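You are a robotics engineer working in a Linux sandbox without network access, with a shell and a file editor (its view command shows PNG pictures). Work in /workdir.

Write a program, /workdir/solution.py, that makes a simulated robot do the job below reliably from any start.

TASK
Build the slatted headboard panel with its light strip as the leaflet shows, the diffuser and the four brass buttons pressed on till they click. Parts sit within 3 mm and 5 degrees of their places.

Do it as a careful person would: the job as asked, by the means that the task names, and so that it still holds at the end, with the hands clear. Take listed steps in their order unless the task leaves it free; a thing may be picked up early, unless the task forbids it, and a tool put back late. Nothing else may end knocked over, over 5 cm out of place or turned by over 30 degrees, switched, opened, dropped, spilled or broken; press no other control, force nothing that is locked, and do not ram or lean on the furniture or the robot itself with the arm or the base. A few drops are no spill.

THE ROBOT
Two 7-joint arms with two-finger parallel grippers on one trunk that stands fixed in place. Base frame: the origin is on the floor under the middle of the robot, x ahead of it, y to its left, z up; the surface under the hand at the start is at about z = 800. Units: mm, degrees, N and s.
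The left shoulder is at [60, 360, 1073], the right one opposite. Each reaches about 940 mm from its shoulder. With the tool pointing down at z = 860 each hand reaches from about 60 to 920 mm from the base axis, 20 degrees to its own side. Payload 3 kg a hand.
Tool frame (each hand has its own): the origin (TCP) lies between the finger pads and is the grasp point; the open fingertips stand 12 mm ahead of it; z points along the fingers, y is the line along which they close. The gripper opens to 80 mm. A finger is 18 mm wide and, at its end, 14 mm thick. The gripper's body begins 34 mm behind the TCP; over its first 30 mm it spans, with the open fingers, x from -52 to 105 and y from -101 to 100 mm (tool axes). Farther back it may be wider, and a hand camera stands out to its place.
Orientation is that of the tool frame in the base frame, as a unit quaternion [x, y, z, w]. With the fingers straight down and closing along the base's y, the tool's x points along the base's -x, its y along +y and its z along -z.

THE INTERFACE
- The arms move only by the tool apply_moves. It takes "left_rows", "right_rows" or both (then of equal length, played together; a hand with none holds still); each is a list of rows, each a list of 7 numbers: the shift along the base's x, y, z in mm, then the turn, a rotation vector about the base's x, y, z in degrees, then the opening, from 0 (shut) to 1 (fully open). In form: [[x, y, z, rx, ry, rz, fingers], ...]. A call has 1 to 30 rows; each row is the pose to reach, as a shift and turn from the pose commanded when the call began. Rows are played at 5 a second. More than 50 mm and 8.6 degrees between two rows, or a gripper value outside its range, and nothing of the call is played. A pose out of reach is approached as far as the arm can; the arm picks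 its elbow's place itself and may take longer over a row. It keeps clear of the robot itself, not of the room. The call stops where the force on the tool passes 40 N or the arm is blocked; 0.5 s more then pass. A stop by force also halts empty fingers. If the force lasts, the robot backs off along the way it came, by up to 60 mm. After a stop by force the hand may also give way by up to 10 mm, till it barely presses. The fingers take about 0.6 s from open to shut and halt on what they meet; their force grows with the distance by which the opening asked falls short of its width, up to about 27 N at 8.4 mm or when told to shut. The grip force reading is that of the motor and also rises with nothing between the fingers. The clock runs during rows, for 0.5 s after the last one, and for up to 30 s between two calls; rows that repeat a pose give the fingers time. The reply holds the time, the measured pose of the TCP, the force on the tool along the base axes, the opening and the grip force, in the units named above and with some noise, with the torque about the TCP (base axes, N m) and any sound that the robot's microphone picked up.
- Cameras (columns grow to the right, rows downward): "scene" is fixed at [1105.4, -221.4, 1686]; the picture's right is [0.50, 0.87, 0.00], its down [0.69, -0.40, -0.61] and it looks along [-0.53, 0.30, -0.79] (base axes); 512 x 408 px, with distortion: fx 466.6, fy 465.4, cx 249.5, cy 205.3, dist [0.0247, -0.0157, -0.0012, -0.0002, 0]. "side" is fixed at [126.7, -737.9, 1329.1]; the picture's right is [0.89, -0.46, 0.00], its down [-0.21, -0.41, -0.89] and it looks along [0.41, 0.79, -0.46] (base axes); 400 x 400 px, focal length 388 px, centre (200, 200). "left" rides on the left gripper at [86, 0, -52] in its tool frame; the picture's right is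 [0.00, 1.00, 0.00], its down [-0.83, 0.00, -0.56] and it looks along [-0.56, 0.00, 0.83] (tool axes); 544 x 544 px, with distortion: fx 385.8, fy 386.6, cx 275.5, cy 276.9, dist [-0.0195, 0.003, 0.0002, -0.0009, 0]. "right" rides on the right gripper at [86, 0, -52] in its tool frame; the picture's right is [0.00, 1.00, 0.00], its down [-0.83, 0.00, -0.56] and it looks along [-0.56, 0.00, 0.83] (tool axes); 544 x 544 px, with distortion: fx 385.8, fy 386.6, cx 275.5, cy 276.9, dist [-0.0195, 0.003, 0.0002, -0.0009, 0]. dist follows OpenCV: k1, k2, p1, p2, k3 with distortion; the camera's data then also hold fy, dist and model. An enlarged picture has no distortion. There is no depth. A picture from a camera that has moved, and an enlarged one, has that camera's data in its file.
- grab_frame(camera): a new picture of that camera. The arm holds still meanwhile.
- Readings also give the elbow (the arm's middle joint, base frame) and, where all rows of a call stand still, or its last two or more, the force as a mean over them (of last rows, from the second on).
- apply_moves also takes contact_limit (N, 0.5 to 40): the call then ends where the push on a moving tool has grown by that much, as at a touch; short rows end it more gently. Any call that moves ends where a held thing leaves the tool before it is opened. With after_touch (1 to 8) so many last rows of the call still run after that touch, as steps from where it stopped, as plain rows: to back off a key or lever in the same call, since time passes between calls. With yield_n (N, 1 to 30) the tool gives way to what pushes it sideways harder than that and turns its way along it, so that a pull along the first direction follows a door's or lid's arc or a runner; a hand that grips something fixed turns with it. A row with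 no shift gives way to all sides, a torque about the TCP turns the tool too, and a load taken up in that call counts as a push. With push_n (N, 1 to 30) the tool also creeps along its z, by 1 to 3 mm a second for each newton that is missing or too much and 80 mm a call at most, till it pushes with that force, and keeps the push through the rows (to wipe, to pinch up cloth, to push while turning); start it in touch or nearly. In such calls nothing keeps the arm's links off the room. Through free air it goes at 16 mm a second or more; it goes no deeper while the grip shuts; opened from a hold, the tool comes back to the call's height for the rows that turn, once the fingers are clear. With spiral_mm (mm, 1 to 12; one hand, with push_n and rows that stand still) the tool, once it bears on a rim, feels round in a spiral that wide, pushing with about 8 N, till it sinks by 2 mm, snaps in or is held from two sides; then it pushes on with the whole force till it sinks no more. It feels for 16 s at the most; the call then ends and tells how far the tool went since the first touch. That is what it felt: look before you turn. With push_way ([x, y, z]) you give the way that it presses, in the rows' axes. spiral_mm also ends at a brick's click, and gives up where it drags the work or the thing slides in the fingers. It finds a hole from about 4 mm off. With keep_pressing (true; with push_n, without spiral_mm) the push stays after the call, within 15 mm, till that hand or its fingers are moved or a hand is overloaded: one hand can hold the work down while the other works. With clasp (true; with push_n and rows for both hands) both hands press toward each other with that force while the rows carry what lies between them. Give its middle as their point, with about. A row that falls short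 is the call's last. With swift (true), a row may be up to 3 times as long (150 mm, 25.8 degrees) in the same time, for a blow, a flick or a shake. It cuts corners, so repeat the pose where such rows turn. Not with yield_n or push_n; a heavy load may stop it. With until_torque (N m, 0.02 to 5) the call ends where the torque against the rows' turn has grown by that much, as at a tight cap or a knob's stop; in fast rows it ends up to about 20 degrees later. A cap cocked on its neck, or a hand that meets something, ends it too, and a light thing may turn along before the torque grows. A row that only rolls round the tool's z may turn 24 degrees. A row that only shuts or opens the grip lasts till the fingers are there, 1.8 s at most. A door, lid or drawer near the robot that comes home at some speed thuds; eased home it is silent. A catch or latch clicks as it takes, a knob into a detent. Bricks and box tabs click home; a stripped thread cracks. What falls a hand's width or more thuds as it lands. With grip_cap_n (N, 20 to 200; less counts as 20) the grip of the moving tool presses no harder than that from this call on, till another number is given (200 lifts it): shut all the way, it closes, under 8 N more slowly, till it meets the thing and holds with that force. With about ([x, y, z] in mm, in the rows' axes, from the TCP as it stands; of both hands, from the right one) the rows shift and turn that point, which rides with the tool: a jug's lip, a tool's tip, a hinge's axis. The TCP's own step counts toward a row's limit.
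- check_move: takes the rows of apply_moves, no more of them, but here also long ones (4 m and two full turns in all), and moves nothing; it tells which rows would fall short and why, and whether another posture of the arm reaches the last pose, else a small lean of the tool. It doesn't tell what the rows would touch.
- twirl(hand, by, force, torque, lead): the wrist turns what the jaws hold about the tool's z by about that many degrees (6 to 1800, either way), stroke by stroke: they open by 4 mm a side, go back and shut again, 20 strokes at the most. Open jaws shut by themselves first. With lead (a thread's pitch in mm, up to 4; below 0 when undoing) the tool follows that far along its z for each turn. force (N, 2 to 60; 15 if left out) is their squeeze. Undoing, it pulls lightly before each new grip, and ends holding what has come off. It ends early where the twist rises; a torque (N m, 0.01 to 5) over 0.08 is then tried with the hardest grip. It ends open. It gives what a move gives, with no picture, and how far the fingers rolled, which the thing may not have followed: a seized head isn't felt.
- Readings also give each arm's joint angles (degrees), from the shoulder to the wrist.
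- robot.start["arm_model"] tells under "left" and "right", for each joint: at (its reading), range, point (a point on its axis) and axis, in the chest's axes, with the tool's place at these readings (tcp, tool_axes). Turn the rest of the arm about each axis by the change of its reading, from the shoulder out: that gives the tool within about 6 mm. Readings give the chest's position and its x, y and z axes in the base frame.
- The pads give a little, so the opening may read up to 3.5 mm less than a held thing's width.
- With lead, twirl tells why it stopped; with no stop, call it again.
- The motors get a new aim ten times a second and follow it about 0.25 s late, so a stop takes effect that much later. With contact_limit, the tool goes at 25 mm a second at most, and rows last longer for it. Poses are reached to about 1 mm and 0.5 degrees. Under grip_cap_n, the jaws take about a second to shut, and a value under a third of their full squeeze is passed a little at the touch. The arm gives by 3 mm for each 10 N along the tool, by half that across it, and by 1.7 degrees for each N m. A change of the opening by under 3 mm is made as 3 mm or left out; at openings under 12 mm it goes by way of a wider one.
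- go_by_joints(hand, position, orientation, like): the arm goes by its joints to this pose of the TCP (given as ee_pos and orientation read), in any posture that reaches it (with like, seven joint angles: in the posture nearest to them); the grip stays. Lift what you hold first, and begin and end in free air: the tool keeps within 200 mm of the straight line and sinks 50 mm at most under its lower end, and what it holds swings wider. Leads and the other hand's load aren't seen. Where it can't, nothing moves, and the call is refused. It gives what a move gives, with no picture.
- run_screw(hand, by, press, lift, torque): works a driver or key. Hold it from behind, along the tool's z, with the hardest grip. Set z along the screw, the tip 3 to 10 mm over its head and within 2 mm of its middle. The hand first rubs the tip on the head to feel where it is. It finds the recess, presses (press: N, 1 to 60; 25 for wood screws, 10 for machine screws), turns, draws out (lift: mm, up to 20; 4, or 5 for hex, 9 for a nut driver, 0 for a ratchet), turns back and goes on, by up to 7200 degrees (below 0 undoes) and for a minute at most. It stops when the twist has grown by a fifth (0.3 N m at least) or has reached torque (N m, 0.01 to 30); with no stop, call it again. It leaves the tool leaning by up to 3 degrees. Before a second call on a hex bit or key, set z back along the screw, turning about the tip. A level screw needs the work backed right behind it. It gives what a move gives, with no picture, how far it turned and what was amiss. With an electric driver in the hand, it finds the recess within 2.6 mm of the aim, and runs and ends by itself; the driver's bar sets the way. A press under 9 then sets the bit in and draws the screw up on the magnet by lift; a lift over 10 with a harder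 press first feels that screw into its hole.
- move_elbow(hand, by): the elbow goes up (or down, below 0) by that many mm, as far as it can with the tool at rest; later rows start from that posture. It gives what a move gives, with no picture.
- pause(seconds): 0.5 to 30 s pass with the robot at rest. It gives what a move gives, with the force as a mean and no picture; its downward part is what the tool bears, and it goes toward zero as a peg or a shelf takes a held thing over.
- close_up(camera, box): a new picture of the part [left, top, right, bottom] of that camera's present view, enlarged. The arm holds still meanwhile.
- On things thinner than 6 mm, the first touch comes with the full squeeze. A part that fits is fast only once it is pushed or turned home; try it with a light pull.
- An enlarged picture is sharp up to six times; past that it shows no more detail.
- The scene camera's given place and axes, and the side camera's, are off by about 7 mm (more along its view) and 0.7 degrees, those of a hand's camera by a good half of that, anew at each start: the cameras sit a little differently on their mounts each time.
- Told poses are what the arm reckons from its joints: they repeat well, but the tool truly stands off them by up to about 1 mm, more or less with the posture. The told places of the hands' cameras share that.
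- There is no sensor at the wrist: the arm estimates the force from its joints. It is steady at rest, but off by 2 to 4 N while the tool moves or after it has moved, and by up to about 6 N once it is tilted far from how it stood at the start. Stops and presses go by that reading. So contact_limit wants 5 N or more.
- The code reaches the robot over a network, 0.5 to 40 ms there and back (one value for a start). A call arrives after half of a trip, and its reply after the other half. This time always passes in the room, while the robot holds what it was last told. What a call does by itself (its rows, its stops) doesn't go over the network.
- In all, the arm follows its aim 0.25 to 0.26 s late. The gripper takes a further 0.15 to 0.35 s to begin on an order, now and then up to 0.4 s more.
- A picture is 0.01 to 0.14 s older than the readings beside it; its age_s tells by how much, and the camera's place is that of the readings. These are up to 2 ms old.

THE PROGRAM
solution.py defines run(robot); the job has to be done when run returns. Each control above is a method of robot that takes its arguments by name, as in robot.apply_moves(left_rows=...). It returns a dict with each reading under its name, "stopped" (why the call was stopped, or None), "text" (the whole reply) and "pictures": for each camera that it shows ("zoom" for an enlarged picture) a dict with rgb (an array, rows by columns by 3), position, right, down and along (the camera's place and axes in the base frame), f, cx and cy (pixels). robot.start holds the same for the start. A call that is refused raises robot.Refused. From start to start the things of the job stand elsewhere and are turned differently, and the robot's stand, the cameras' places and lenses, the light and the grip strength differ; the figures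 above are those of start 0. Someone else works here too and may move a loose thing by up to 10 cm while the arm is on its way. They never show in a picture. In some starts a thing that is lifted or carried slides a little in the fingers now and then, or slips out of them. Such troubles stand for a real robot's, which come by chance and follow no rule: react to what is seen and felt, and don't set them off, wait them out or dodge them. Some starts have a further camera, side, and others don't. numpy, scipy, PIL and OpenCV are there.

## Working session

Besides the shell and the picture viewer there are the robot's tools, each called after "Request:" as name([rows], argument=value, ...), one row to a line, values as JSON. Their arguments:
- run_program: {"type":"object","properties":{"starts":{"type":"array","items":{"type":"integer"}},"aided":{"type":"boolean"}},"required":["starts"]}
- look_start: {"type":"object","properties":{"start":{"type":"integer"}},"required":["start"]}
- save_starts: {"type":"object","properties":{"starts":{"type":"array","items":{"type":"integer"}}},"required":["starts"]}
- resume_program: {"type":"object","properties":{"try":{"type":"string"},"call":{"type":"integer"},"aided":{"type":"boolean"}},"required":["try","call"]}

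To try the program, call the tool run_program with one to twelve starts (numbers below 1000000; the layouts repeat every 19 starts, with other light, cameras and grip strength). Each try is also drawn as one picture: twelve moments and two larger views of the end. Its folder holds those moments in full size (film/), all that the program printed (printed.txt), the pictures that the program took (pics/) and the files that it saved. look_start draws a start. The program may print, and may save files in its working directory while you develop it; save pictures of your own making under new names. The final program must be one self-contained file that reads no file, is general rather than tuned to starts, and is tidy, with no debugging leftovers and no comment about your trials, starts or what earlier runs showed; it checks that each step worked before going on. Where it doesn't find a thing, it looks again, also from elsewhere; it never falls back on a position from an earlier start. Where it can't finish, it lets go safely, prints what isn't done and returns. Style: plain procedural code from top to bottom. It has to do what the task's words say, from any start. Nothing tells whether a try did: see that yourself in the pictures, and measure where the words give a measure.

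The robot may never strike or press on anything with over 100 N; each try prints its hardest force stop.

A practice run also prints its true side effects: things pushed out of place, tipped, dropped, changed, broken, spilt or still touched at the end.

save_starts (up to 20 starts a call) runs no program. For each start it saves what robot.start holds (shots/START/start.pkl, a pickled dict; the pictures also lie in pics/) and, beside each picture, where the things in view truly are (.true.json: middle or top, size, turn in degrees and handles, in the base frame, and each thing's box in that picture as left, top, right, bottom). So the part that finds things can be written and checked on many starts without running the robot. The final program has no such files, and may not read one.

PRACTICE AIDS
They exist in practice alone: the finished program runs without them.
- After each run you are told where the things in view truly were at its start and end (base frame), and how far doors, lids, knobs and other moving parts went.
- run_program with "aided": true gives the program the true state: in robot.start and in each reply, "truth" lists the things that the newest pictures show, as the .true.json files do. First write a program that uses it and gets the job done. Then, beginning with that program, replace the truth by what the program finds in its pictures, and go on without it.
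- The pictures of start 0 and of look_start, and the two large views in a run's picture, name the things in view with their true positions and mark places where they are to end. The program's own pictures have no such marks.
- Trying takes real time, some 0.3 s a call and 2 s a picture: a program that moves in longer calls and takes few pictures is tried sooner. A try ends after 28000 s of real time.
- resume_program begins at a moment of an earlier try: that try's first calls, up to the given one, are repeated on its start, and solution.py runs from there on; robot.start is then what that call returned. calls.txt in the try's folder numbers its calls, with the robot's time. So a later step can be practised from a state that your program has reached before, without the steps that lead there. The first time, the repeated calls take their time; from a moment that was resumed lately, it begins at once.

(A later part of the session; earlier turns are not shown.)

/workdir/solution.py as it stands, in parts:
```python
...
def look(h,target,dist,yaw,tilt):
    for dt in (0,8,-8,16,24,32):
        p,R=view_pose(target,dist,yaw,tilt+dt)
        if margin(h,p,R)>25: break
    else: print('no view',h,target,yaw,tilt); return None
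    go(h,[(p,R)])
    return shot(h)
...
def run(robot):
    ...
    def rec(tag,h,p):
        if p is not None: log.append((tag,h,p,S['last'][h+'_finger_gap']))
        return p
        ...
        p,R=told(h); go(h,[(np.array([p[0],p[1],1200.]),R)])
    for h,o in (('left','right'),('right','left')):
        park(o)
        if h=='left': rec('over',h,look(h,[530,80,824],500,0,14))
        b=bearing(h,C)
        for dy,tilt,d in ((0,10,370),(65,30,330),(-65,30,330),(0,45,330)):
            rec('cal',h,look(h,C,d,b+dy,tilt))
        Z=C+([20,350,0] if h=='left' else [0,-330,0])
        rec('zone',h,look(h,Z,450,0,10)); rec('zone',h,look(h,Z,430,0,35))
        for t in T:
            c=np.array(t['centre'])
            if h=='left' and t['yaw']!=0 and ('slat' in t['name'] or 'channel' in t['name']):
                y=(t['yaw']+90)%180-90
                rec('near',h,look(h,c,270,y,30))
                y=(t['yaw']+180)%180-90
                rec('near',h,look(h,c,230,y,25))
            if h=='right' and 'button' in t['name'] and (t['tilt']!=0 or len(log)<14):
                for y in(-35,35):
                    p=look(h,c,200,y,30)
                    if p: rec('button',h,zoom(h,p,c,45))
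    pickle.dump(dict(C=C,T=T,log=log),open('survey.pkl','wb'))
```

View /workdir/v/a.png

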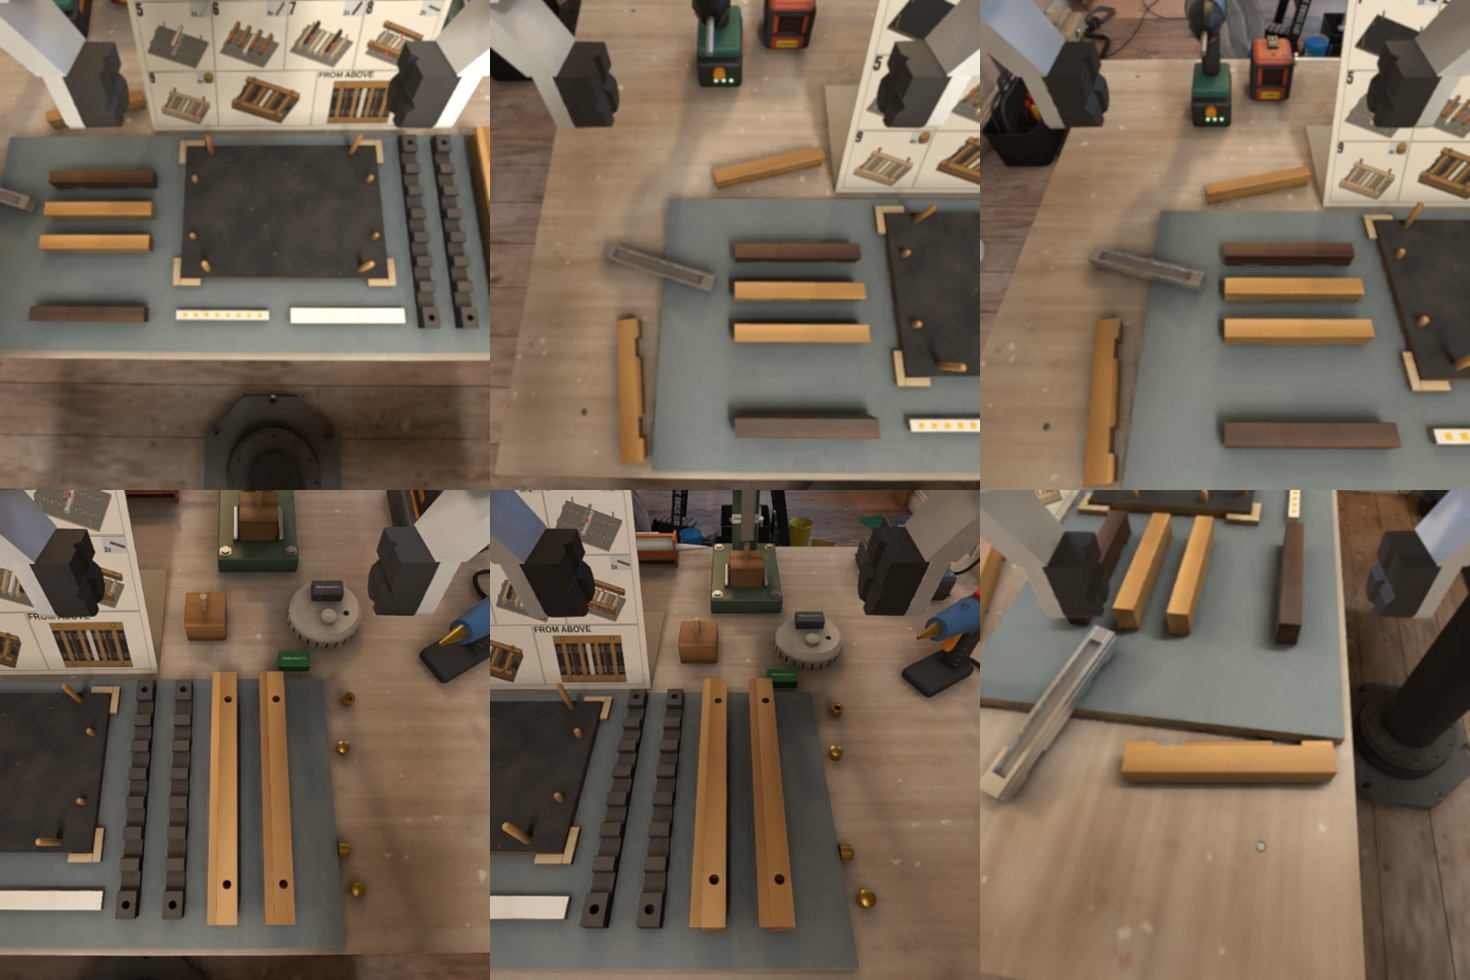

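View /workdir/v/b.png

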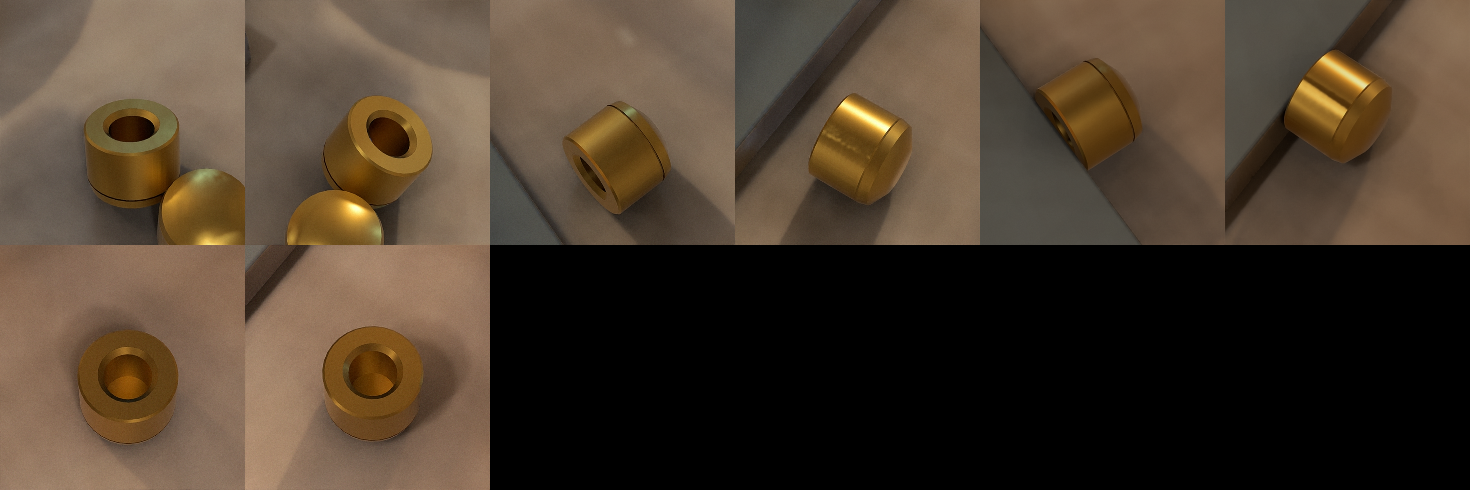

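```bash
cd /workdir; python3 - <<'E'
s=open('solution.py').read()
s=s.replace("rec('zone',h,look(h,Z,450,0,10)); rec('zone',h,look(h,Z,430,0,35))","rec('zone',h,look(h,Z,430,-22,20)); rec('zone',h,look(h,Z,430,22,20))")
s=s.replace("(t['tilt']!=0 or len(log)<14)","(t['tilt']!=0 or t is T[-1] or t is T[-2])")
open('solution.py','w').write(s)
E
```

```text
(no output)
```

Request:
run_program(starts=[19,21,22,23,24,25,26,28,29,30,31,33], aided=true)

```text
start 19: the program ran to its end; ended at 69 s after 50 calls; force stops 0; side effects: none; picture: runs/008_start19/film.png
truly, at the start (base frame, mm): notched batten middle [552.0, -70.0, 822.0], turned 0.0 degrees; oak capping rail middle [552.0, -180.0, 831.0], turned 0.0 degrees; notched batten middle [552.0, -123.0, 822.0], turned 0.0 degrees; oak capping rail middle [552.0, -242.0, 831.0], turned 0.0 degrees; walnut slat middle [422.0, 405.0, 825.0], turned 0.0 degrees; oak slat middle [473.0, 405.0, 825.0], turned 0.0 degrees; oak slat middle [524.0, 405.0, 825.0], turned 0.0 degrees; oak slat middle [575.0, 405.0, 825.0], turned 0.0 degrees; walnut slat middle [626.0, 405.0, 825.0], turned 0.0 degrees; oak slat middle [725.0, 431.0, 823.0], turned -144.0 degrees; aluminium light channel middle [598.0, 589.0, 819.0], turned 57.0 degrees; light strip middle [422.0, 218.0, 817.0], turned 0.0 degrees; opal diffuser middle [422.0, 42.0, 816.0], turned 0.0 degrees; brass cover button middle [533.0, -284.0, 819.0], turned 178.0 degrees; brass cover button middle [477.0, -341.0, 807.0], turned 106.0 degrees; brass cover button middle [746.0, -177.0, 807.0], turned 73.0 degrees
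truly, at the end (base frame, mm): notched batten middle [552.0, -70.0, 822.0], turned 0.0 degrees; oak capping rail middle [552.0, -180.0, 831.0], turned 0.0 degrees; notched batten middle [552.0, -123.0, 822.0], turned 0.0 degrees; oak capping rail middle [552.0, -242.0, 831.0], turned 0.0 degrees; walnut slat middle [422.0, 405.0, 825.0], turned 0.0 degrees; oak slat middle [473.0, 405.0, 825.0], turned 0.0 degrees; oak slat middle [524.0, 405.0, 825.0], turned 0.0 degrees; oak slat middle [575.0, 405.0, 825.0], turned 0.0 degrees; walnut slat middle [626.0, 405.0, 825.0], turned 0.0 degrees; oak slat middle [725.0, 431.0, 823.0], turned -144.0 degrees; aluminium light channel middle [598.0, 589.0, 819.0], turned 57.0 degrees; light strip middle [422.0, 218.0, 817.0], turned 0.0 degrees; opal diffuser middle [422.0, 42.0, 816.0], turned 0.0 degrees; brass cover button middle [746.0, -177.0, 807.0], turned 73.0 degrees; fluted dowel middle [810.0, -150.0, 852.0], slid to 0.0 (shut 0.0, open 25.0); dowel joint block middle [810.0, -150.0, 820.0], turned -90.0 degrees
truly, parts that move: fluted dowel slides from 0 (shut) to 25 (open) mm: 0 at the start, 0 to 0 on the way, 0 at the end

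start 21: the program ran to its end; ended at 66 s after 50 calls; force stops 0; side effects: none; picture: runs/008_start21/film.png
truly, at the start (base frame, mm): notched batten middle [452.0, -170.0, 822.0], turned 0.0 degrees; oak capping rail middle [452.0, -280.0, 831.0], turned 0.0 degrees; notched batten middle [452.0, -223.0, 822.0], turned 0.0 degrees; oak capping rail middle [452.0, -342.0, 831.0], turned 0.0 degrees; walnut slat middle [322.0, 305.0, 825.0], turned 0.0 degrees; oak slat middle [373.0, 305.0, 825.0], turned 0.0 degrees; oak slat middle [424.0, 305.0, 825.0], turned 0.0 degrees; oak slat middle [475.0, 305.0, 825.0], turned 0.0 degrees; walnut slat middle [526.0, 305.0, 825.0], turned 0.0 degrees; oak slat middle [641.0, 332.0, 820.0], turned -144.0 degrees; aluminium light channel middle [454.0, 479.0, 821.0], turned 91.0 degrees; light strip middle [322.0, 118.0, 817.0], turned 0.0 degrees; opal diffuser middle [322.0, -58.0, 816.0], turned 0.0 degrees; brass cover button middle [643.0, -290.0, 807.0], turned -176.0 degrees; brass cover button middle [375.0, -457.0, 807.0], turned -93.0 degrees; brass cover button middle [493.0, -386.0, 819.0], turned 85.0 degrees
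truly, at the end (base frame, mm): notched batten middle [452.0, -170.0, 822.0], turned 0.0 degrees; oak capping rail middle [452.0, -280.0, 831.0], turned 0.0 degrees; notched batten middle [452.0, -223.0, 822.0], turned 0.0 degrees; oak capping rail middle [452.0, -342.0, 831.0], turned 0.0 degrees; walnut slat middle [322.0, 305.0, 825.0], turned 0.0 degrees; oak slat middle [373.0, 305.0, 825.0], turned 0.0 degrees; oak slat middle [424.0, 305.0, 825.0], turned 0.0 degrees; oak slat middle [475.0, 305.0, 825.0], turned 0.0 degrees; walnut slat middle [526.0, 305.0, 825.0], turned 0.0 degrees; oak slat middle [641.0, 332.0, 820.0], turned -144.0 degrees; aluminium light channel middle [454.0, 479.0, 821.0], turned 91.0 degrees; light strip middle [322.0, 118.0, 817.0], turned 0.0 degrees; opal diffuser middle [322.0, -58.0, 816.0], turned 0.0 degrees; brass cover button middle [643.0, -290.0, 807.0], turned -176.0 degrees; brass cover button middle [375.0, -457.0, 807.0], turned -93.0 degrees; brass cover button middle [493.0, -386.0, 819.0], turned 85.0 degrees

start 22: the program ran to its end; ended at 61 s after 46 calls; force stops 0; side effects: none; picture: runs/008_start22/film.png
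truly, at the start (base frame, mm): notched batten middle [452.0, -70.0, 822.0], turned 0.0 degrees; oak capping rail middle [452.0, -180.0, 831.0], turned 0.0 degrees; notched batten middle [452.0, -123.0, 822.0], turned 0.0 degrees; oak capping rail middle [452.0, -242.0, 831.0], turned 0.0 degrees; walnut slat middle [322.0, 405.0, 825.0], turned 0.0 degrees; oak slat middle [373.0, 405.0, 825.0], turned 0.0 degrees; oak slat middle [424.0, 405.0, 825.0], turned 0.0 degrees; oak slat middle [475.0, 405.0, 825.0], turned 0.0 degrees; walnut slat middle [526.0, 405.0, 825.0], turned 0.0 degrees; oak slat middle [577.0, 405.0, 825.0], turned 0.0 degrees; aluminium light channel middle [390.0, 579.0, 821.0], turned 68.0 degrees; light strip middle [322.0, 218.0, 817.0], turned 0.0 degrees; opal diffuser middle [322.0, 42.0, 816.0], turned 0.0 degrees; brass cover button middle [519.0, -295.0, 819.0], turned 117.0 degrees; brass cover button middle [393.0, -356.0, 807.0], turned 53.0 degrees; brass cover button middle [556.0, -287.0, 819.0], turned 44.0 degrees
truly, at the end (base frame, mm): notched batten middle [452.0, -70.0, 822.0], turned 0.0 degrees; oak capping rail middle [452.0, -180.0, 831.0], turned 0.0 degrees; notched batten middle [452.0, -123.0, 822.0], turned 0.0 degrees; oak capping rail middle [452.0, -242.0, 831.0], turned 0.0 degrees; walnut slat middle [322.0, 405.0, 825.0], turned 0.0 degrees; oak slat middle [373.0, 405.0, 825.0], turned 0.0 degrees; oak slat middle [424.0, 405.0, 825.0], turned 0.0 degrees; oak slat middle [475.0, 405.0, 825.0], turned 0.0 degrees; walnut slat middle [526.0, 405.0, 825.0], turned 0.0 degrees; oak slat middle [577.0, 405.0, 825.0], turned 0.0 degrees; aluminium light channel middle [390.0, 579.0, 821.0], turned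 68.0 degrees; light strip middle [322.0, 218.0, 817.0], turned 0.0 degrees; opal diffuser middle [322.0, 42.0, 816.0], turned 0.0 degrees; brass cover button middle [519.0, -295.0, 819.0], turned 117.0 degrees; brass cover button middle [393.0, -356.0, 807.0], turned 53.0 degrees; brass cover button middle [556.0, -287.0, 819.0], turned 44.0 degrees

start 23: the program ran to its end; ended at 62 s after 46 calls; force stops 0; side effects: none; picture: runs/008_start23/film.png
truly, at the start (base frame, mm): notched batten middle [602.0, -70.0, 822.0], turned 0.0 degrees; oak capping rail middle [602.0, -180.0, 831.0], turned 0.0 degrees; notched batten middle [643.0, -121.0, 822.0], turned -178.0 degrees; oak capping rail middle [602.0, -242.0, 831.0], turned 0.0 degrees; walnut slat middle [472.0, 405.0, 825.0], turned 0.0 degrees; oak slat middle [523.0, 405.0, 825.0], turned 0.0 degrees; oak slat middle [574.0, 405.0, 825.0], turned 0.0 degrees; oak slat middle [625.0, 405.0, 825.0], turned 0.0 degrees; walnut slat middle [676.0, 405.0, 825.0], turned 0.0 degrees; oak slat middle [727.0, 405.0, 825.0], turned 0.0 degrees; aluminium light channel middle [522.0, 530.0, 821.0], turned -102.0 degrees; light strip middle [472.0, 218.0, 817.0], turned 0.0 degrees; opal diffuser middle [472.0, 42.0, 816.0], turned 0.0 degrees; brass cover button middle [780.0, -202.0, 807.0], turned -162.0 degrees; brass cover button middle [694.0, -314.0, 819.0], turned 136.0 degrees; brass cover button middle [622.0, -335.0, 807.0], turned 79.0 degrees
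truly, at the end (base frame, mm): notched batten middle [602.0, -70.0, 822.0], turned 0.0 degrees; oak capping rail middle [602.0, -180.0, 831.0], turned 0.0 degrees; notched batten middle [643.0, -121.0, 822.0], turned -178.0 degrees; oak capping rail middle [602.0, -242.0, 831.0], turned 0.0 degrees; walnut slat middle [472.0, 405.0, 825.0], turned 0.0 degrees; oak slat middle [523.0, 405.0, 825.0], turned 0.0 degrees; oak slat middle [574.0, 405.0, 825.0], turned 0.0 degrees; oak slat middle [625.0, 405.0, 825.0], turned 0.0 degrees; walnut slat middle [676.0, 405.0, 825.0], turned 0.0 degrees; oak slat middle [727.0, 405.0, 825.0], turned 0.0 degrees; aluminium light channel middle [522.0, 530.0, 821.0], turned -102.0 degrees; light strip middle [472.0, 218.0, 817.0], turned 0.0 degrees; opal diffuser middle [472.0, 42.0, 816.0], turned 0.0 degrees; brass cover button middle [694.0, -314.0, 819.0], turned 136.0 degrees; brass cover button middle [622.0, -335.0, 807.0], turned 79.0 degrees; brass cover button middle [517.0, -286.0, 819.0], turned 147.0 degrees

start 24: the program ran to its end; ended at 69 s after 50 calls; force stops 0; side effects: none; picture: runs/008_start24/film.png
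truly, at the start (base frame, mm): notched batten middle [502.0, -120.0, 822.0], turned 0.0 degrees; oak capping rail middle [502.0, -230.0, 831.0], turned 0.0 degrees; notched batten middle [502.0, -173.0, 822.0], turned 0.0 degrees; oak capping rail middle [502.0, -292.0, 831.0], turned 0.0 degrees; walnut slat middle [333.0, 449.0, 825.0], turned 170.0 degrees; oak slat middle [423.0, 355.0, 825.0], turned 0.0 degrees; oak slat middle [474.0, 355.0, 825.0], turned 0.0 degrees; oak slat middle [525.0, 355.0, 825.0], turned 0.0 degrees; walnut slat middle [576.0, 355.0, 825.0], turned 0.0 degrees; oak slat middle [627.0, 355.0, 825.0], turned 0.0 degrees; aluminium light channel middle [567.0, 506.0, 821.0], turned 99.0 degrees; light strip middle [372.0, 168.0, 817.0], turned 0.0 degrees; opal diffuser middle [372.0, -8.0, 816.0], turned 0.0 degrees; brass cover button middle [607.0, -391.0, 807.0], turned -104.0 degrees; brass cover button middle [671.0, -364.0, 807.0], turned -97.0 degrees; brass cover button middle [505.0, -394.0, 807.0], turned 127.0 degrees
truly, at the end (base frame, mm): notched batten middle [502.0, -120.0, 822.0], turned 0.0 degrees; oak capping rail middle [502.0, -230.0, 831.0], turned 0.0 degrees; notched batten middle [502.0, -173.0, 822.0], turned 0.0 degrees; oak capping rail middle [502.0, -292.0, 831.0], turned 0.0 degrees; walnut slat middle [333.0, 449.0, 825.0], turned 170.0 degrees; oak slat middle [423.0, 355.0, 825.0], turned 0.0 degrees; oak slat middle [474.0, 355.0, 825.0], turned 0.0 degrees; oak slat middle [525.0, 355.0, 825.0], turned 0.0 degrees; walnut slat middle [576.0, 355.0, 825.0], turned 0.0 degrees; oak slat middle [627.0, 355.0, 825.0], turned 0.0 degrees; aluminium light channel middle [567.0, 506.0, 821.0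], turned 99.0 degrees; light strip middle [372.0, 168.0, 817.0], turned 0.0 degrees; opal diffuser middle [372.0, -8.0, 816.0], turned 0.0 degrees; brass cover button middle [607.0, -391.0, 807.0], turned -104.0 degrees; brass cover button middle [671.0, -364.0, 807.0], turned -97.0 degrees; brass cover button middle [505.0, -394.0, 807.0], turned 127.0 degrees

start 25: the program ran to its end; ended at 68 s after 50 calls; force stops 0; side effects: none; picture: runs/008_start25/film.png
truly, at the start (base frame, mm): notched batten middle [527.0, -18.0, 822.0], turned 178.0 degrees; oak capping rail middle [552.0, -130.0, 831.0], turned 0.0 degrees; notched batten middle [552.0, -73.0, 822.0], turned 0.0 degrees; oak capping rail middle [552.0, -192.0, 831.0], turned 0.0 degrees; walnut slat middle [422.0, 455.0, 825.0], turned 0.0 degrees; oak slat middle [473.0, 455.0, 825.0], turned 0.0 degrees; oak slat middle [524.0, 455.0, 825.0], turned 0.0 degrees; oak slat middle [575.0, 455.0, 825.0], turned 0.0 degrees; walnut slat middle [765.0, 485.0, 820.0], turned 46.0 degrees; oak slat middle [677.0, 455.0, 825.0], turned 0.0 degrees; aluminium light channel middle [520.0, 639.0, 819.0], turned -68.0 degrees; light strip middle [422.0, 268.0, 817.0], turned 0.0 degrees; opal diffuser middle [422.0, 92.0, 816.0], turned 0.0 degrees; brass cover button middle [502.0, -245.0, 819.0], turned -14.0 degrees; brass cover button middle [602.0, -286.0, 807.0], turned 149.0 degrees; brass cover button middle [616.0, -249.0, 819.0], turned -17.0 degrees
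truly, at the end (base frame, mm): notched batten middle [527.0, -18.0, 822.0], turned 178.0 degrees; oak capping rail middle [552.0, -130.0, 831.0], turned 0.0 degrees; notched batten middle [552.0, -73.0, 822.0], turned 0.0 degrees; oak capping rail middle [552.0, -192.0, 831.0], turned 0.0 degrees; walnut slat middle [422.0, 455.0, 825.0], turned 0.0 degrees; oak slat middle [473.0, 455.0, 825.0], turned 0.0 degrees; oak slat middle [524.0, 455.0, 825.0], turned 0.0 degrees; oak slat middle [575.0, 455.0, 825.0], turned 0.0 degrees; walnut slat middle [765.0, 485.0, 820.0], turned 46.0 degrees; oak slat middle [677.0, 455.0, 825.0], turned 0.0 degrees; aluminium light channel middle [520.0, 639.0, 819.0], turned -68.0 degrees; light strip middle [422.0, 268.0, 817.0], turned 0.0 degrees; opal diffuser middle [422.0, 92.0, 816.0], turned 0.0 degrees; brass cover button middle [502.0, -245.0, 819.0], turned -14.0 degrees; brass cover button middle [602.0, -286.0, 807.0], turned 149.0 degrees; brass cover button middle [616.0, -249.0, 819.0], turned -17.0 degrees

start 26: the program ran to its end; ended at 68 s after 50 calls; force stops 0; side effects: none; picture: runs/008_start26/film.png
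truly, at the start (base frame, mm): notched batten middle [552.0, -220.0, 822.0], turned 0.0 degrees; oak capping rail middle [552.0, -330.0, 831.0], turned 0.0 degrees; notched batten middle [513.0, -262.0, 822.0], turned -1.0 degrees; oak capping rail middle [552.0, -392.0, 831.0], turned 0.0 degrees; walnut slat middle [422.0, 255.0, 825.0], turned 0.0 degrees; oak slat middle [473.0, 255.0, 825.0], turned 0.0 degrees; oak slat middle [524.0, 255.0, 825.0], turned 0.0 degrees; oak slat middle [575.0, 255.0, 825.0], turned 0.0 degrees; walnut slat middle [626.0, 255.0, 825.0], turned 0.0 degrees; oak slat middle [737.0, 306.0, 810.0], turned -177.0 degrees; aluminium light channel middle [450.0, 402.0, 821.0], turned -120.0 degrees; light strip middle [422.0, 68.0, 817.0], turned 0.0 degrees; opal diffuser middle [422.0, -108.0, 816.0], turned 0.0 degrees; brass cover button middle [475.0, -465.0, 819.0], turned -71.0 degrees; brass cover button middle [738.0, -302.0, 807.0], turned -125.0 degrees; brass cover button middle [466.0, -505.0, 807.0], turned 135.0 degrees
truly, at the end (base frame, mm): notched batten middle [552.0, -220.0, 822.0], turned 0.0 degrees; oak capping rail middle [552.0, -330.0, 831.0], turned 0.0 degrees; notched batten middle [513.0, -262.0, 822.0], turned -1.0 degrees; oak capping rail middle [552.0, -392.0, 831.0], turned 0.0 degrees; walnut slat middle [422.0, 255.0, 825.0], turned 0.0 degrees; oak slat middle [473.0, 255.0, 825.0], turned 0.0 degrees; oak slat middle [524.0, 255.0, 825.0], turned 0.0 degrees; oak slat middle [575.0, 255.0, 825.0], turned 0.0 degrees; walnut slat middle [626.0, 255.0, 825.0], turned 0.0 degrees; oak slat middle [737.0, 306.0, 810.0], turned -177.0 degrees; aluminium light channel middle [450.0, 402.0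, 821.0], turned -120.0 degrees; light strip middle [422.0, 68.0, 817.0], turned 0.0 degrees; opal diffuser middle [422.0, -108.0, 816.0], turned 0.0 degrees; brass cover button middle [475.0, -465.0, 819.0], turned -71.0 degrees; brass cover button middle [738.0, -302.0, 807.0], turned -125.0 degrees; brass cover button middle [466.0, -505.0, 807.0], turned 135.0 degrees

start 28: the program ran to its end; ended at 68 s after 50 calls; force stops 0; side effects: none; picture: runs/008_start28/film.png
truly, at the start (base frame, mm): notched batten middle [602.0, -120.0, 822.0], turned 0.0 degrees; oak capping rail middle [602.0, -230.0, 831.0], turned 0.0 degrees; notched batten middle [602.0, -173.0, 822.0], turned 0.0 degrees; oak capping rail middle [602.0, -292.0, 831.0], turned 0.0 degrees; walnut slat middle [513.0, 541.0, 824.0], turned 170.0 degrees; oak slat middle [523.0, 355.0, 825.0], turned 0.0 degrees; oak slat middle [574.0, 355.0, 825.0], turned 0.0 degrees; oak slat middle [625.0, 355.0, 825.0], turned 0.0 degrees; walnut slat middle [676.0, 355.0, 825.0], turned 0.0 degrees; oak slat middle [727.0, 355.0, 825.0], turned 0.0 degrees; aluminium light channel middle [715.0, 500.0, 821.0], turned 79.0 degrees; light strip middle [472.0, 168.0, 817.0], turned 0.0 degrees; opal diffuser middle [472.0, -8.0, 816.0], turned 0.0 degrees; brass cover button middle [765.0, -382.0, 807.0], turned 19.0 degrees; brass cover button middle [598.0, -367.0, 819.0], turned -4.0 degrees; brass cover button middle [536.0, -397.0, 807.0], turned 156.0 degrees
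truly, at the end (base frame, mm): notched batten middle [602.0, -120.0, 822.0], turned 0.0 degrees; oak capping rail middle [602.0, -230.0, 831.0], turned 0.0 degrees; notched batten middle [602.0, -173.0, 822.0], turned 0.0 degrees; oak capping rail middle [602.0, -292.0, 831.0], turned 0.0 degrees; walnut slat middle [513.0, 541.0, 824.0], turned 170.0 degrees; oak slat middle [523.0, 355.0, 825.0], turned 0.0 degrees; oak slat middle [574.0, 355.0, 825.0], turned 0.0 degrees; oak slat middle [625.0, 355.0, 825.0], turned 0.0 degrees; walnut slat middle [676.0, 355.0, 825.0], turned 0.0 degrees; oak slat middle [727.0, 355.0, 825.0], turned 0.0 degrees; aluminium light channel middle [715.0, 500.0, 821.0], turned 79.0 degrees; light strip middle [472.0, 168.0, 817.0], turned 0.0 degrees; opal diffuser middle [472.0, -8.0, 816.0], turned 0.0 degrees; brass cover button middle [765.0, -382.0, 807.0], turned 19.0 degrees; brass cover button middle [598.0, -367.0, 819.0], turned -4.0 degrees; brass cover button middle [536.0, -397.0, 807.0], turned 156.0 degrees

start 29: the program ran to its end; ended at 68 s after 50 calls; force stops 0; side effects: none; picture: runs/008_start29/film.png
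truly, at the start (base frame, mm): notched batten middle [552.0, -170.0, 822.0], turned 0.0 degrees; oak capping rail middle [552.0, -280.0, 831.0], turned 0.0 degrees; notched batten middle [552.0, -223.0, 822.0], turned 0.0 degrees; oak capping rail middle [552.0, -342.0, 831.0], turned 0.0 degrees; walnut slat middle [422.0, 305.0, 825.0], turned 0.0 degrees; oak slat middle [611.0, 470.0, 825.0], turned 89.0 degrees; oak slat middle [524.0, 305.0, 825.0], turned 0.0 degrees; oak slat middle [575.0, 305.0, 825.0], turned 0.0 degrees; walnut slat middle [626.0, 305.0, 825.0], turned 0.0 degrees; oak slat middle [677.0, 305.0, 825.0], turned 0.0 degrees; aluminium light channel middle [590.0, 421.0, 821.0], turned -87.0 degrees; light strip middle [422.0, 118.0, 817.0], turned 0.0 degrees; opal diffuser middle [422.0, -58.0, 816.0], turned 0.0 degrees; brass cover button middle [688.0, -397.0, 819.0], turned -17.0 degrees; brass cover button middle [710.0, -439.0, 807.0], turned -88.0 degrees; brass cover button middle [475.0, -452.0, 807.0], turned -100.0 degrees
truly, at the end (base frame, mm): notched batten middle [552.0, -170.0, 822.0], turned 0.0 degrees; oak capping rail middle [552.0, -280.0, 831.0], turned 0.0 degrees; notched batten middle [552.0, -223.0, 822.0], turned 0.0 degrees; oak capping rail middle [552.0, -342.0, 831.0], turned 0.0 degrees; walnut slat middle [422.0, 305.0, 825.0], turned 0.0 degrees; oak slat middle [611.0, 470.0, 825.0], turned 89.0 degrees; oak slat middle [524.0, 305.0, 825.0], turned 0.0 degrees; oak slat middle [575.0, 305.0, 825.0], turned 0.0 degrees; walnut slat middle [626.0, 305.0, 825.0], turned 0.0 degrees; oak slat middle [677.0, 305.0, 825.0], turned 0.0 degrees; aluminium light channel middle [590.0, 421.0, 821.0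], turned -87.0 degrees; light strip middle [422.0, 118.0, 817.0], turned 0.0 degrees; opal diffuser middle [422.0, -58.0, 816.0], turned 0.0 degrees; brass cover button middle [688.0, -397.0, 819.0], turned -17.0 degrees; brass cover button middle [710.0, -439.0, 807.0], turned -88.0 degrees; brass cover button middle [475.0, -452.0, 807.0], turned -100.0 degrees

start 30: the program ran to its end; ended at 68 s after 50 calls; force stops 0; side effects: none; picture: runs/008_start30/film.png
truly, at the start (base frame, mm): notched batten middle [502.0, -70.0, 822.0], turned 0.0 degrees; oak capping rail middle [502.0, -180.0, 831.0], turned 0.0 degrees; notched batten middle [502.0, -123.0, 822.0], turned 0.0 degrees; oak capping rail middle [502.0, -242.0, 831.0], turned 0.0 degrees; walnut slat middle [372.0, 405.0, 825.0], turned 0.0 degrees; oak slat middle [423.0, 405.0, 825.0], turned 0.0 degrees; oak slat middle [474.0, 405.0, 825.0], turned 0.0 degrees; oak slat middle [525.0, 405.0, 825.0], turned 0.0 degrees; walnut slat middle [708.0, 452.0, 810.0], turned 23.0 degrees; oak slat middle [627.0, 405.0, 825.0], turned 0.0 degrees; aluminium light channel middle [502.0, 600.0, 809.0], turned -90.0 degrees; light strip middle [372.0, 218.0, 817.0], turned 0.0 degrees; opal diffuser middle [372.0, 42.0, 816.0], turned 0.0 degrees; brass cover button middle [474.0, -335.0, 807.0], turned 170.0 degrees; brass cover button middle [648.0, -297.0, 819.0], turned -53.0 degrees; brass cover button middle [688.0, -201.0, 807.0], turned 100.0 degrees
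truly, at the end (base frame, mm): notched batten middle [502.0, -70.0, 822.0], turned 0.0 degrees; oak capping rail middle [502.0, -180.0, 831.0], turned 0.0 degrees; notched batten middle [502.0, -123.0, 822.0], turned 0.0 degrees; oak capping rail middle [502.0, -242.0, 831.0], turned 0.0 degrees; walnut slat middle [372.0, 405.0, 825.0], turned 0.0 degrees; oak slat middle [423.0, 405.0, 825.0], turned 0.0 degrees; oak slat middle [474.0, 405.0, 825.0], turned 0.0 degrees; oak slat middle [525.0, 405.0, 825.0], turned 0.0 degrees; walnut slat middle [708.0, 452.0, 810.0], turned 23.0 degrees; oak slat middle [627.0, 405.0, 825.0], turned 0.0 degrees; aluminium light channel middle [502.0, 600.0, 809.0], turned -90.0 degrees; light strip middle [372.0, 218.0, 817.0], turned 0.0 degrees; opal diffuser middle [372.0, 42.0, 816.0], turned 0.0 degrees; brass cover button middle [474.0, -335.0, 807.0], turned 170.0 degrees; brass cover button middle [648.0, -297.0, 819.0], turned -53.0 degrees; brass cover button middle [688.0, -201.0, 807.0], turned 100.0 degrees

start 31: the program ran to its end; ended at 69 s after 50 calls; force stops 0; side effects: none; picture: runs/008_start31/film.png
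truly, at the start (base frame, mm): notched batten middle [452.0, -120.0, 822.0], turned 0.0 degrees; oak capping rail middle [452.0, -230.0, 831.0], turned 0.0 degrees; notched batten middle [452.0, -173.0, 822.0], turned 0.0 degrees; oak capping rail middle [452.0, -292.0, 831.0], turned 0.0 degrees; walnut slat middle [322.0, 355.0, 825.0], turned 0.0 degrees; oak slat middle [344.0, 487.0, 825.0], turned 85.0 degrees; oak slat middle [424.0, 355.0, 825.0], turned 0.0 degrees; oak slat middle [475.0, 355.0, 825.0], turned 0.0 degrees; walnut slat middle [526.0, 355.0, 825.0], turned 0.0 degrees; oak slat middle [577.0, 355.0, 825.0], turned 0.0 degrees; aluminium light channel middle [523.0, 533.0, 820.0], turned 127.0 degrees; light strip middle [322.0, 168.0, 817.0], turned 0.0 degrees; opal diffuser middle [322.0, -8.0, 816.0], turned 0.0 degrees; brass cover button middle [537.0, -382.0, 807.0], turned -42.0 degrees; brass cover button middle [388.0, -394.0, 807.0], turned 67.0 degrees; brass cover button middle [600.0, -350.0, 819.0], turned 46.0 degrees
truly, at the end (base frame, mm): notched batten middle [452.0, -120.0, 822.0], turned 0.0 degrees; oak capping rail middle [452.0, -230.0, 831.0], turned 0.0 degrees; notched batten middle [452.0, -173.0, 822.0], turned 0.0 degrees; oak capping rail middle [452.0, -292.0, 831.0], turned 0.0 degrees; walnut slat middle [322.0, 355.0, 825.0], turned 0.0 degrees; oak slat middle [344.0, 487.0, 825.0], turned 85.0 degrees; oak slat middle [424.0, 355.0, 825.0], turned 0.0 degrees; oak slat middle [475.0, 355.0, 825.0], turned 0.0 degrees; walnut slat middle [526.0, 355.0, 825.0], turned 0.0 degrees; oak slat middle [577.0, 355.0, 825.0], turned 0.0 degrees; aluminium light channel middle [523.0, 533.0, 820.0], turned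 127.0 degrees; light strip middle [322.0, 168.0, 817.0], turned 0.0 degrees; opal diffuser middle [322.0, -8.0, 816.0], turned 0.0 degrees; brass cover button middle [537.0, -382.0, 807.0], turned -42.0 degrees; brass cover button middle [388.0, -394.0, 807.0], turned 67.0 degrees; brass cover button middle [600.0, -350.0, 819.0], turned 46.0 degrees

start 33: the program ran to its end; ended at 67 s after 50 calls; force stops 0; side effects: none; picture: runs/008_start33/film.png
truly, at the start (base frame, mm): notched batten middle [452.0, -220.0, 822.0], turned 0.0 degrees; oak capping rail middle [452.0, -330.0, 831.0], turned 0.0 degrees; notched batten middle [452.0, -273.0, 822.0], turned 0.0 degrees; oak capping rail middle [452.0, -392.0, 831.0], turned 0.0 degrees; walnut slat middle [322.0, 255.0, 825.0], turned 0.0 degrees; oak slat middle [373.0, 255.0, 825.0], turned 0.0 degrees; oak slat middle [424.0, 255.0, 825.0], turned 0.0 degrees; oak slat middle [475.0, 255.0, 825.0], turned 0.0 degrees; walnut slat middle [526.0, 255.0, 825.0], turned 0.0 degrees; oak slat middle [654.0, 308.0, 820.0], turned -62.0 degrees; aluminium light channel middle [384.0, 440.0, 820.0], turned 150.0 degrees; light strip middle [322.0, 68.0, 817.0], turned 0.0 degrees; opal diffuser middle [322.0, -108.0, 816.0], turned 0.0 degrees; brass cover button middle [467.0, -456.0, 819.0], turned -49.0 degrees; brass cover button middle [531.0, -442.0, 819.0], turned 166.0 degrees; brass cover button middle [363.0, -503.0, 807.0], turned -20.0 degrees
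truly, at the end (base frame, mm): notched batten middle [452.0, -220.0, 822.0], turned 0.0 degrees; oak capping rail middle [452.0, -330.0, 831.0], turned 0.0 degrees; notched batten middle [452.0, -273.0, 822.0], turned 0.0 degrees; oak capping rail middle [452.0, -392.0, 831.0], turned 0.0 degrees; walnut slat middle [322.0, 255.0, 825.0], turned 0.0 degrees; oak slat middle [373.0, 255.0, 825.0], turned 0.0 degrees; oak slat middle [424.0, 255.0, 825.0], turned 0.0 degrees; oak slat middle [475.0, 255.0, 825.0], turned 0.0 degrees; walnut slat middle [526.0, 255.0, 825.0], turned 0.0 degrees; oak slat middle [654.0, 308.0, 820.0], turned -62.0 degrees; aluminium light channel middle [384.0, 440.0, 820.0], turned 150.0 degrees; light strip middle [322.0, 68.0, 817.0], turned 0.0 degrees; opal diffuser middle [322.0, -108.0, 816.0], turned 0.0 degrees; brass cover button middle [467.0, -456.0, 819.0], turned -49.0 degrees; brass cover button middle [531.0, -442.0, 819.0], turned 166.0 degrees; brass cover button middle [363.0, -503.0, 807.0], turned -20.0 degrees
SHORT left [ 641.  333. 1008.] 6.0 1.2 None [8.6, 9.9, -5.0, 114.3, -4.0, 57.3, -56.0] margin 173.21425286928744 time_s: 26.3
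SHORT left [656. 309. 972.] 6.1 1.4 None [13.3, 18.8, -10.7, 108.3, 10.5, 60.6, 25.2] margin 163.96619716434293 time_s: 29.6
```

Request:
run_program(starts=[34,35,36,37], aided=true)

```text
start 34: the program ran to its end; ended at 73 s after 54 calls; force stops 0; side effects: none; picture: runs/009_start34/film.png
truly, at the start (base frame, mm): notched batten middle [552.0, -170.0, 822.0], turned 0.0 degrees; oak capping rail middle [552.0, -280.0, 831.0], turned 0.0 degrees; notched batten middle [552.0, -223.0, 822.0], turned 0.0 degrees; oak capping rail middle [552.0, -342.0, 831.0], turned 0.0 degrees; walnut slat middle [444.0, 467.0, 825.0], turned -41.0 degrees; oak slat middle [473.0, 305.0, 825.0], turned 0.0 degrees; oak slat middle [524.0, 305.0, 825.0], turned 0.0 degrees; oak slat middle [575.0, 305.0, 825.0], turned 0.0 degrees; walnut slat middle [626.0, 305.0, 825.0], turned 0.0 degrees; oak slat middle [678.0, 351.0, 825.0], turned 1.0 degrees; aluminium light channel middle [602.0, 478.0, 821.0], turned 95.0 degrees; light strip middle [422.0, 118.0, 817.0], turned 0.0 degrees; opal diffuser middle [422.0, -58.0, 816.0], turned 0.0 degrees; brass cover button middle [445.0, -458.0, 807.0], turned -126.0 degrees; brass cover button middle [702.0, -385.0, 819.0], turned -125.0 degrees; brass cover button middle [615.0, -441.0, 807.0], turned -128.0 degrees
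truly, at the end (base frame, mm): notched batten middle [552.0, -170.0, 822.0], turned 0.0 degrees; oak capping rail middle [552.0, -280.0, 831.0], turned 0.0 degrees; notched batten middle [552.0, -223.0, 822.0], turned 0.0 degrees; oak capping rail middle [552.0, -342.0, 831.0], turned 0.0 degrees; walnut slat middle [444.0, 467.0, 825.0], turned -41.0 degrees; oak slat middle [473.0, 305.0, 825.0], turned 0.0 degrees; oak slat middle [524.0, 305.0, 825.0], turned 0.0 degrees; oak slat middle [575.0, 305.0, 825.0], turned 0.0 degrees; walnut slat middle [626.0, 305.0, 825.0], turned 0.0 degrees; oak slat middle [678.0, 351.0, 825.0], turned 1.0 degrees; aluminium light channel middle [602.0, 478.0, 821.0], turned 95.0 degrees; light strip middle [422.0, 118.0, 817.0], turned 0.0 degrees; opal diffuser middle [422.0, -58.0, 816.0], turned 0.0 degrees; brass cover button middle [445.0, -458.0, 807.0], turned -126.0 degrees; brass cover button middle [702.0, -385.0, 819.0], turned -125.0 degrees; brass cover button middle [615.0, -441.0, 807.0], turned -128.0 degrees

start 35: the program ran to its end; ended at 70 s after 50 calls; force stops 0; side effects: none; picture: runs/009_start35/film.png
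truly, at the start (base frame, mm): notched batten middle [402.0, -120.0, 822.0], turned 0.0 degrees; oak capping rail middle [402.0, -230.0, 831.0], turned 0.0 degrees; notched batten middle [402.0, -173.0, 822.0], turned 0.0 degrees; oak capping rail middle [374.0, -297.0, 831.0], turned -8.0 degrees; walnut slat middle [272.0, 355.0, 825.0], turned 0.0 degrees; oak slat middle [323.0, 355.0, 825.0], turned 0.0 degrees; oak slat middle [374.0, 355.0, 825.0], turned 0.0 degrees; oak slat middle [425.0, 355.0, 825.0], turned 0.0 degrees; walnut slat middle [476.0, 355.0, 825.0], turned 0.0 degrees; oak slat middle [604.0, 388.0, 820.0], turned -101.0 degrees; aluminium light channel middle [492.0, 504.0, 821.0], turned -117.0 degrees; light strip middle [272.0, 168.0, 817.0], turned 0.0 degrees; opal diffuser middle [272.0, -8.0, 816.0], turned 0.0 degrees; brass cover button middle [560.0, -398.0, 807.0], turned -164.0 degrees; brass cover button middle [338.0, -382.0, 807.0], turned 41.0 degrees; brass cover button middle [590.0, -172.0, 807.0], turned 124.0 degrees
truly, at the end (base frame, mm): notched batten middle [402.0, -120.0, 822.0], turned 0.0 degrees; oak capping rail middle [402.0, -230.0, 831.0], turned 0.0 degrees; notched batten middle [402.0, -173.0, 822.0], turned 0.0 degrees; oak capping rail middle [374.0, -297.0, 831.0], turned -8.0 degrees; walnut slat middle [272.0, 355.0, 825.0], turned 0.0 degrees; oak slat middle [323.0, 355.0, 825.0], turned 0.0 degrees; oak slat middle [374.0, 355.0, 825.0], turned 0.0 degrees; oak slat middle [425.0, 355.0, 825.0], turned 0.0 degrees; walnut slat middle [476.0, 355.0, 825.0], turned 0.0 degrees; oak slat middle [604.0, 388.0, 820.0], turned -101.0 degrees; aluminium light channel middle [492.0, 504.0,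 821.0], turned -117.0 degrees; light strip middle [272.0, 168.0, 817.0], turned 0.0 degrees; opal diffuser middle [272.0, -8.0, 816.0], turned 0.0 degrees; brass cover button middle [560.0, -398.0, 807.0], turned -164.0 degrees; brass cover button middle [338.0, -382.0, 807.0], turned 41.0 degrees; brass cover button middle [590.0, -172.0, 807.0], turned 124.0 degrees
SHORT left [606. 388. 972.] 4.3 1.5 None [-10.7, 10.3, 8.8, 118.6, -5.3, 59.3, -9.5] margin 180.37349260963816 time_s: 30.1
SHORT left [ 479.  479. 1009.] 4.7 1.7 None [-18.4, -12.6, 1.2, 142.6, 5.9, 53.1, 41.4] margin 161.48538050849737 time_s: 33.1

start 36: the program ran to its end; ended at 71 s after 54 calls; force stops 0; side effects: none; picture: runs/009_start36/film.png
truly, at the start (base frame, mm): notched batten middle [502.0, -220.0, 822.0], turned 0.0 degrees; oak capping rail middle [502.0, -330.0, 831.0], turned 0.0 degrees; notched batten middle [502.0, -273.0, 822.0], turned 0.0 degrees; oak capping rail middle [502.0, -392.0, 831.0], turned 0.0 degrees; walnut slat middle [372.0, 255.0, 825.0], turned 0.0 degrees; oak slat middle [423.0, 255.0, 825.0], turned 0.0 degrees; oak slat middle [474.0, 255.0, 825.0], turned 0.0 degrees; oak slat middle [525.0, 255.0, 825.0], turned 0.0 degrees; walnut slat middle [726.0, 259.0, 814.0], turned 45.0 degrees; oak slat middle [615.0, 275.0, 825.0], turned -7.0 degrees; aluminium light channel middle [474.0, 408.0, 821.0], turned -104.0 degrees; light strip middle [372.0, 68.0, 817.0], turned 0.0 degrees; opal diffuser middle [372.0, -108.0, 816.0], turned 0.0 degrees; brass cover button middle [601.0, -497.0, 807.0], turned 49.0 degrees; brass cover button middle [548.0, -493.0, 807.0], turned -114.0 degrees; brass cover button middle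 [389.0, -489.0, 807.0], turned 143.0 degrees
truly, at the end (base frame, mm): notched batten middle [502.0, -220.0, 822.0], turned 0.0 degrees; oak capping rail middle [502.0, -330.0, 831.0], turned 0.0 degrees; notched batten middle [502.0, -273.0, 822.0], turned 0.0 degrees; oak capping rail middle [502.0, -392.0, 831.0], turned 0.0 degrees; walnut slat middle [372.0, 255.0, 825.0], turned 0.0 degrees; oak slat middle [423.0, 255.0, 825.0], turned 0.0 degrees; oak slat middle [474.0, 255.0, 825.0], turned 0.0 degrees; oak slat middle [525.0, 255.0, 825.0], turned 0.0 degrees; walnut slat middle [726.0, 259.0, 814.0], turned 45.0 degrees; oak slat middle [615.0, 275.0, 825.0], turned -7.0 degrees; aluminium light channel middle [474.0, 408.0, 821.0], turned -104.0 degrees; light strip middle [372.0, 68.0, 817.0], turned 0.0 degrees; opal diffuser middle [372.0, -108.0, 816.0], turned 0.0 degrees; brass cover button middle [601.0, -497.0, 807.0], turned 49.0 degrees; brass cover button middle [548.0, -493.0, 807.0], turned -114.0 degrees; brass cover button middle [389.0, -489.0, 807.0], turned 143.0 degrees

start 37: the program ran to its end; ended at 69 s after 50 calls; force stops 0; side effects: none; picture: runs/009_start37/film.png
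truly, at the start (base frame, mm): notched batten middle [452.0, -170.0, 822.0], turned 0.0 degrees; oak capping rail middle [444.0, -269.0, 831.0], turned 179.0 degrees; notched batten middle [424.0, -213.0, 822.0], turned -3.0 degrees; oak capping rail middle [452.0, -342.0, 831.0], turned 0.0 degrees; walnut slat middle [322.0, 305.0, 825.0], turned 0.0 degrees; oak slat middle [373.0, 305.0, 825.0], turned 0.0 degrees; oak slat middle [424.0, 305.0, 825.0], turned 0.0 degrees; oak slat middle [475.0, 305.0, 825.0], turned 0.0 degrees; walnut slat middle [526.0, 305.0, 825.0], turned 0.0 degrees; oak slat middle [671.0, 323.0, 820.0], turned -101.0 degrees; aluminium light channel middle [402.0, 508.0, 810.0], turned 91.0 degrees; light strip middle [322.0, 118.0, 817.0], turned 0.0 degrees; opal diffuser middle [322.0, -58.0, 816.0], turned 0.0 degrees; brass cover button middle [380.0, -460.0, 807.0], turned -30.0 degrees; brass cover button middle [399.0, -414.0, 819.0], turned -116.0 degrees; brass cover button middle [339.0, -437.0, 807.0], turned -137.0 degrees
truly, at the end (base frame, mm): notched batten middle [452.0, -170.0, 822.0], turned 0.0 degrees; oak capping rail middle [444.0, -269.0, 831.0], turned 179.0 degrees; notched batten middle [424.0, -213.0, 822.0], turned -3.0 degrees; oak capping rail middle [452.0, -342.0, 831.0], turned 0.0 degrees; walnut slat middle [322.0, 305.0, 825.0], turned 0.0 degrees; oak slat middle [373.0, 305.0, 825.0], turned 0.0 degrees; oak slat middle [424.0, 305.0, 825.0], turned 0.0 degrees; oak slat middle [475.0, 305.0, 825.0], turned 0.0 degrees; walnut slat middle [526.0, 305.0, 825.0], turned 0.0 degrees; oak slat middle [671.0, 323.0, 820.0], turned -101.0 degrees; aluminium light channel middle [402.0, 508.0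, 810.0], turned 91.0 degrees; light strip middle [322.0, 118.0, 817.0], turned 0.0 degrees; opal diffuser middle [322.0, -58.0, 816.0], turned 0.0 degrees; brass cover button middle [380.0, -460.0, 807.0], turned -30.0 degrees; brass cover button middle [399.0, -414.0, 819.0], turned -116.0 degrees; brass cover button middle [339.0, -437.0, 807.0], turned -137.0 degrees
SHORT left [673. 323. 972.] 3.2 1.3 None [-5.9, 21.6, 11.1, 102.4, -6.7, 64.9, -2.6] margin 143.00941161618232 time_s: 29.5
SHORT left [402. 536. 998.] 3.6 1.4 None [-20.5, -23.1, -5.3, 155.0, -9.4, 47.3, -108.5] margin 104.43529834333259 time_s: 32.5
```

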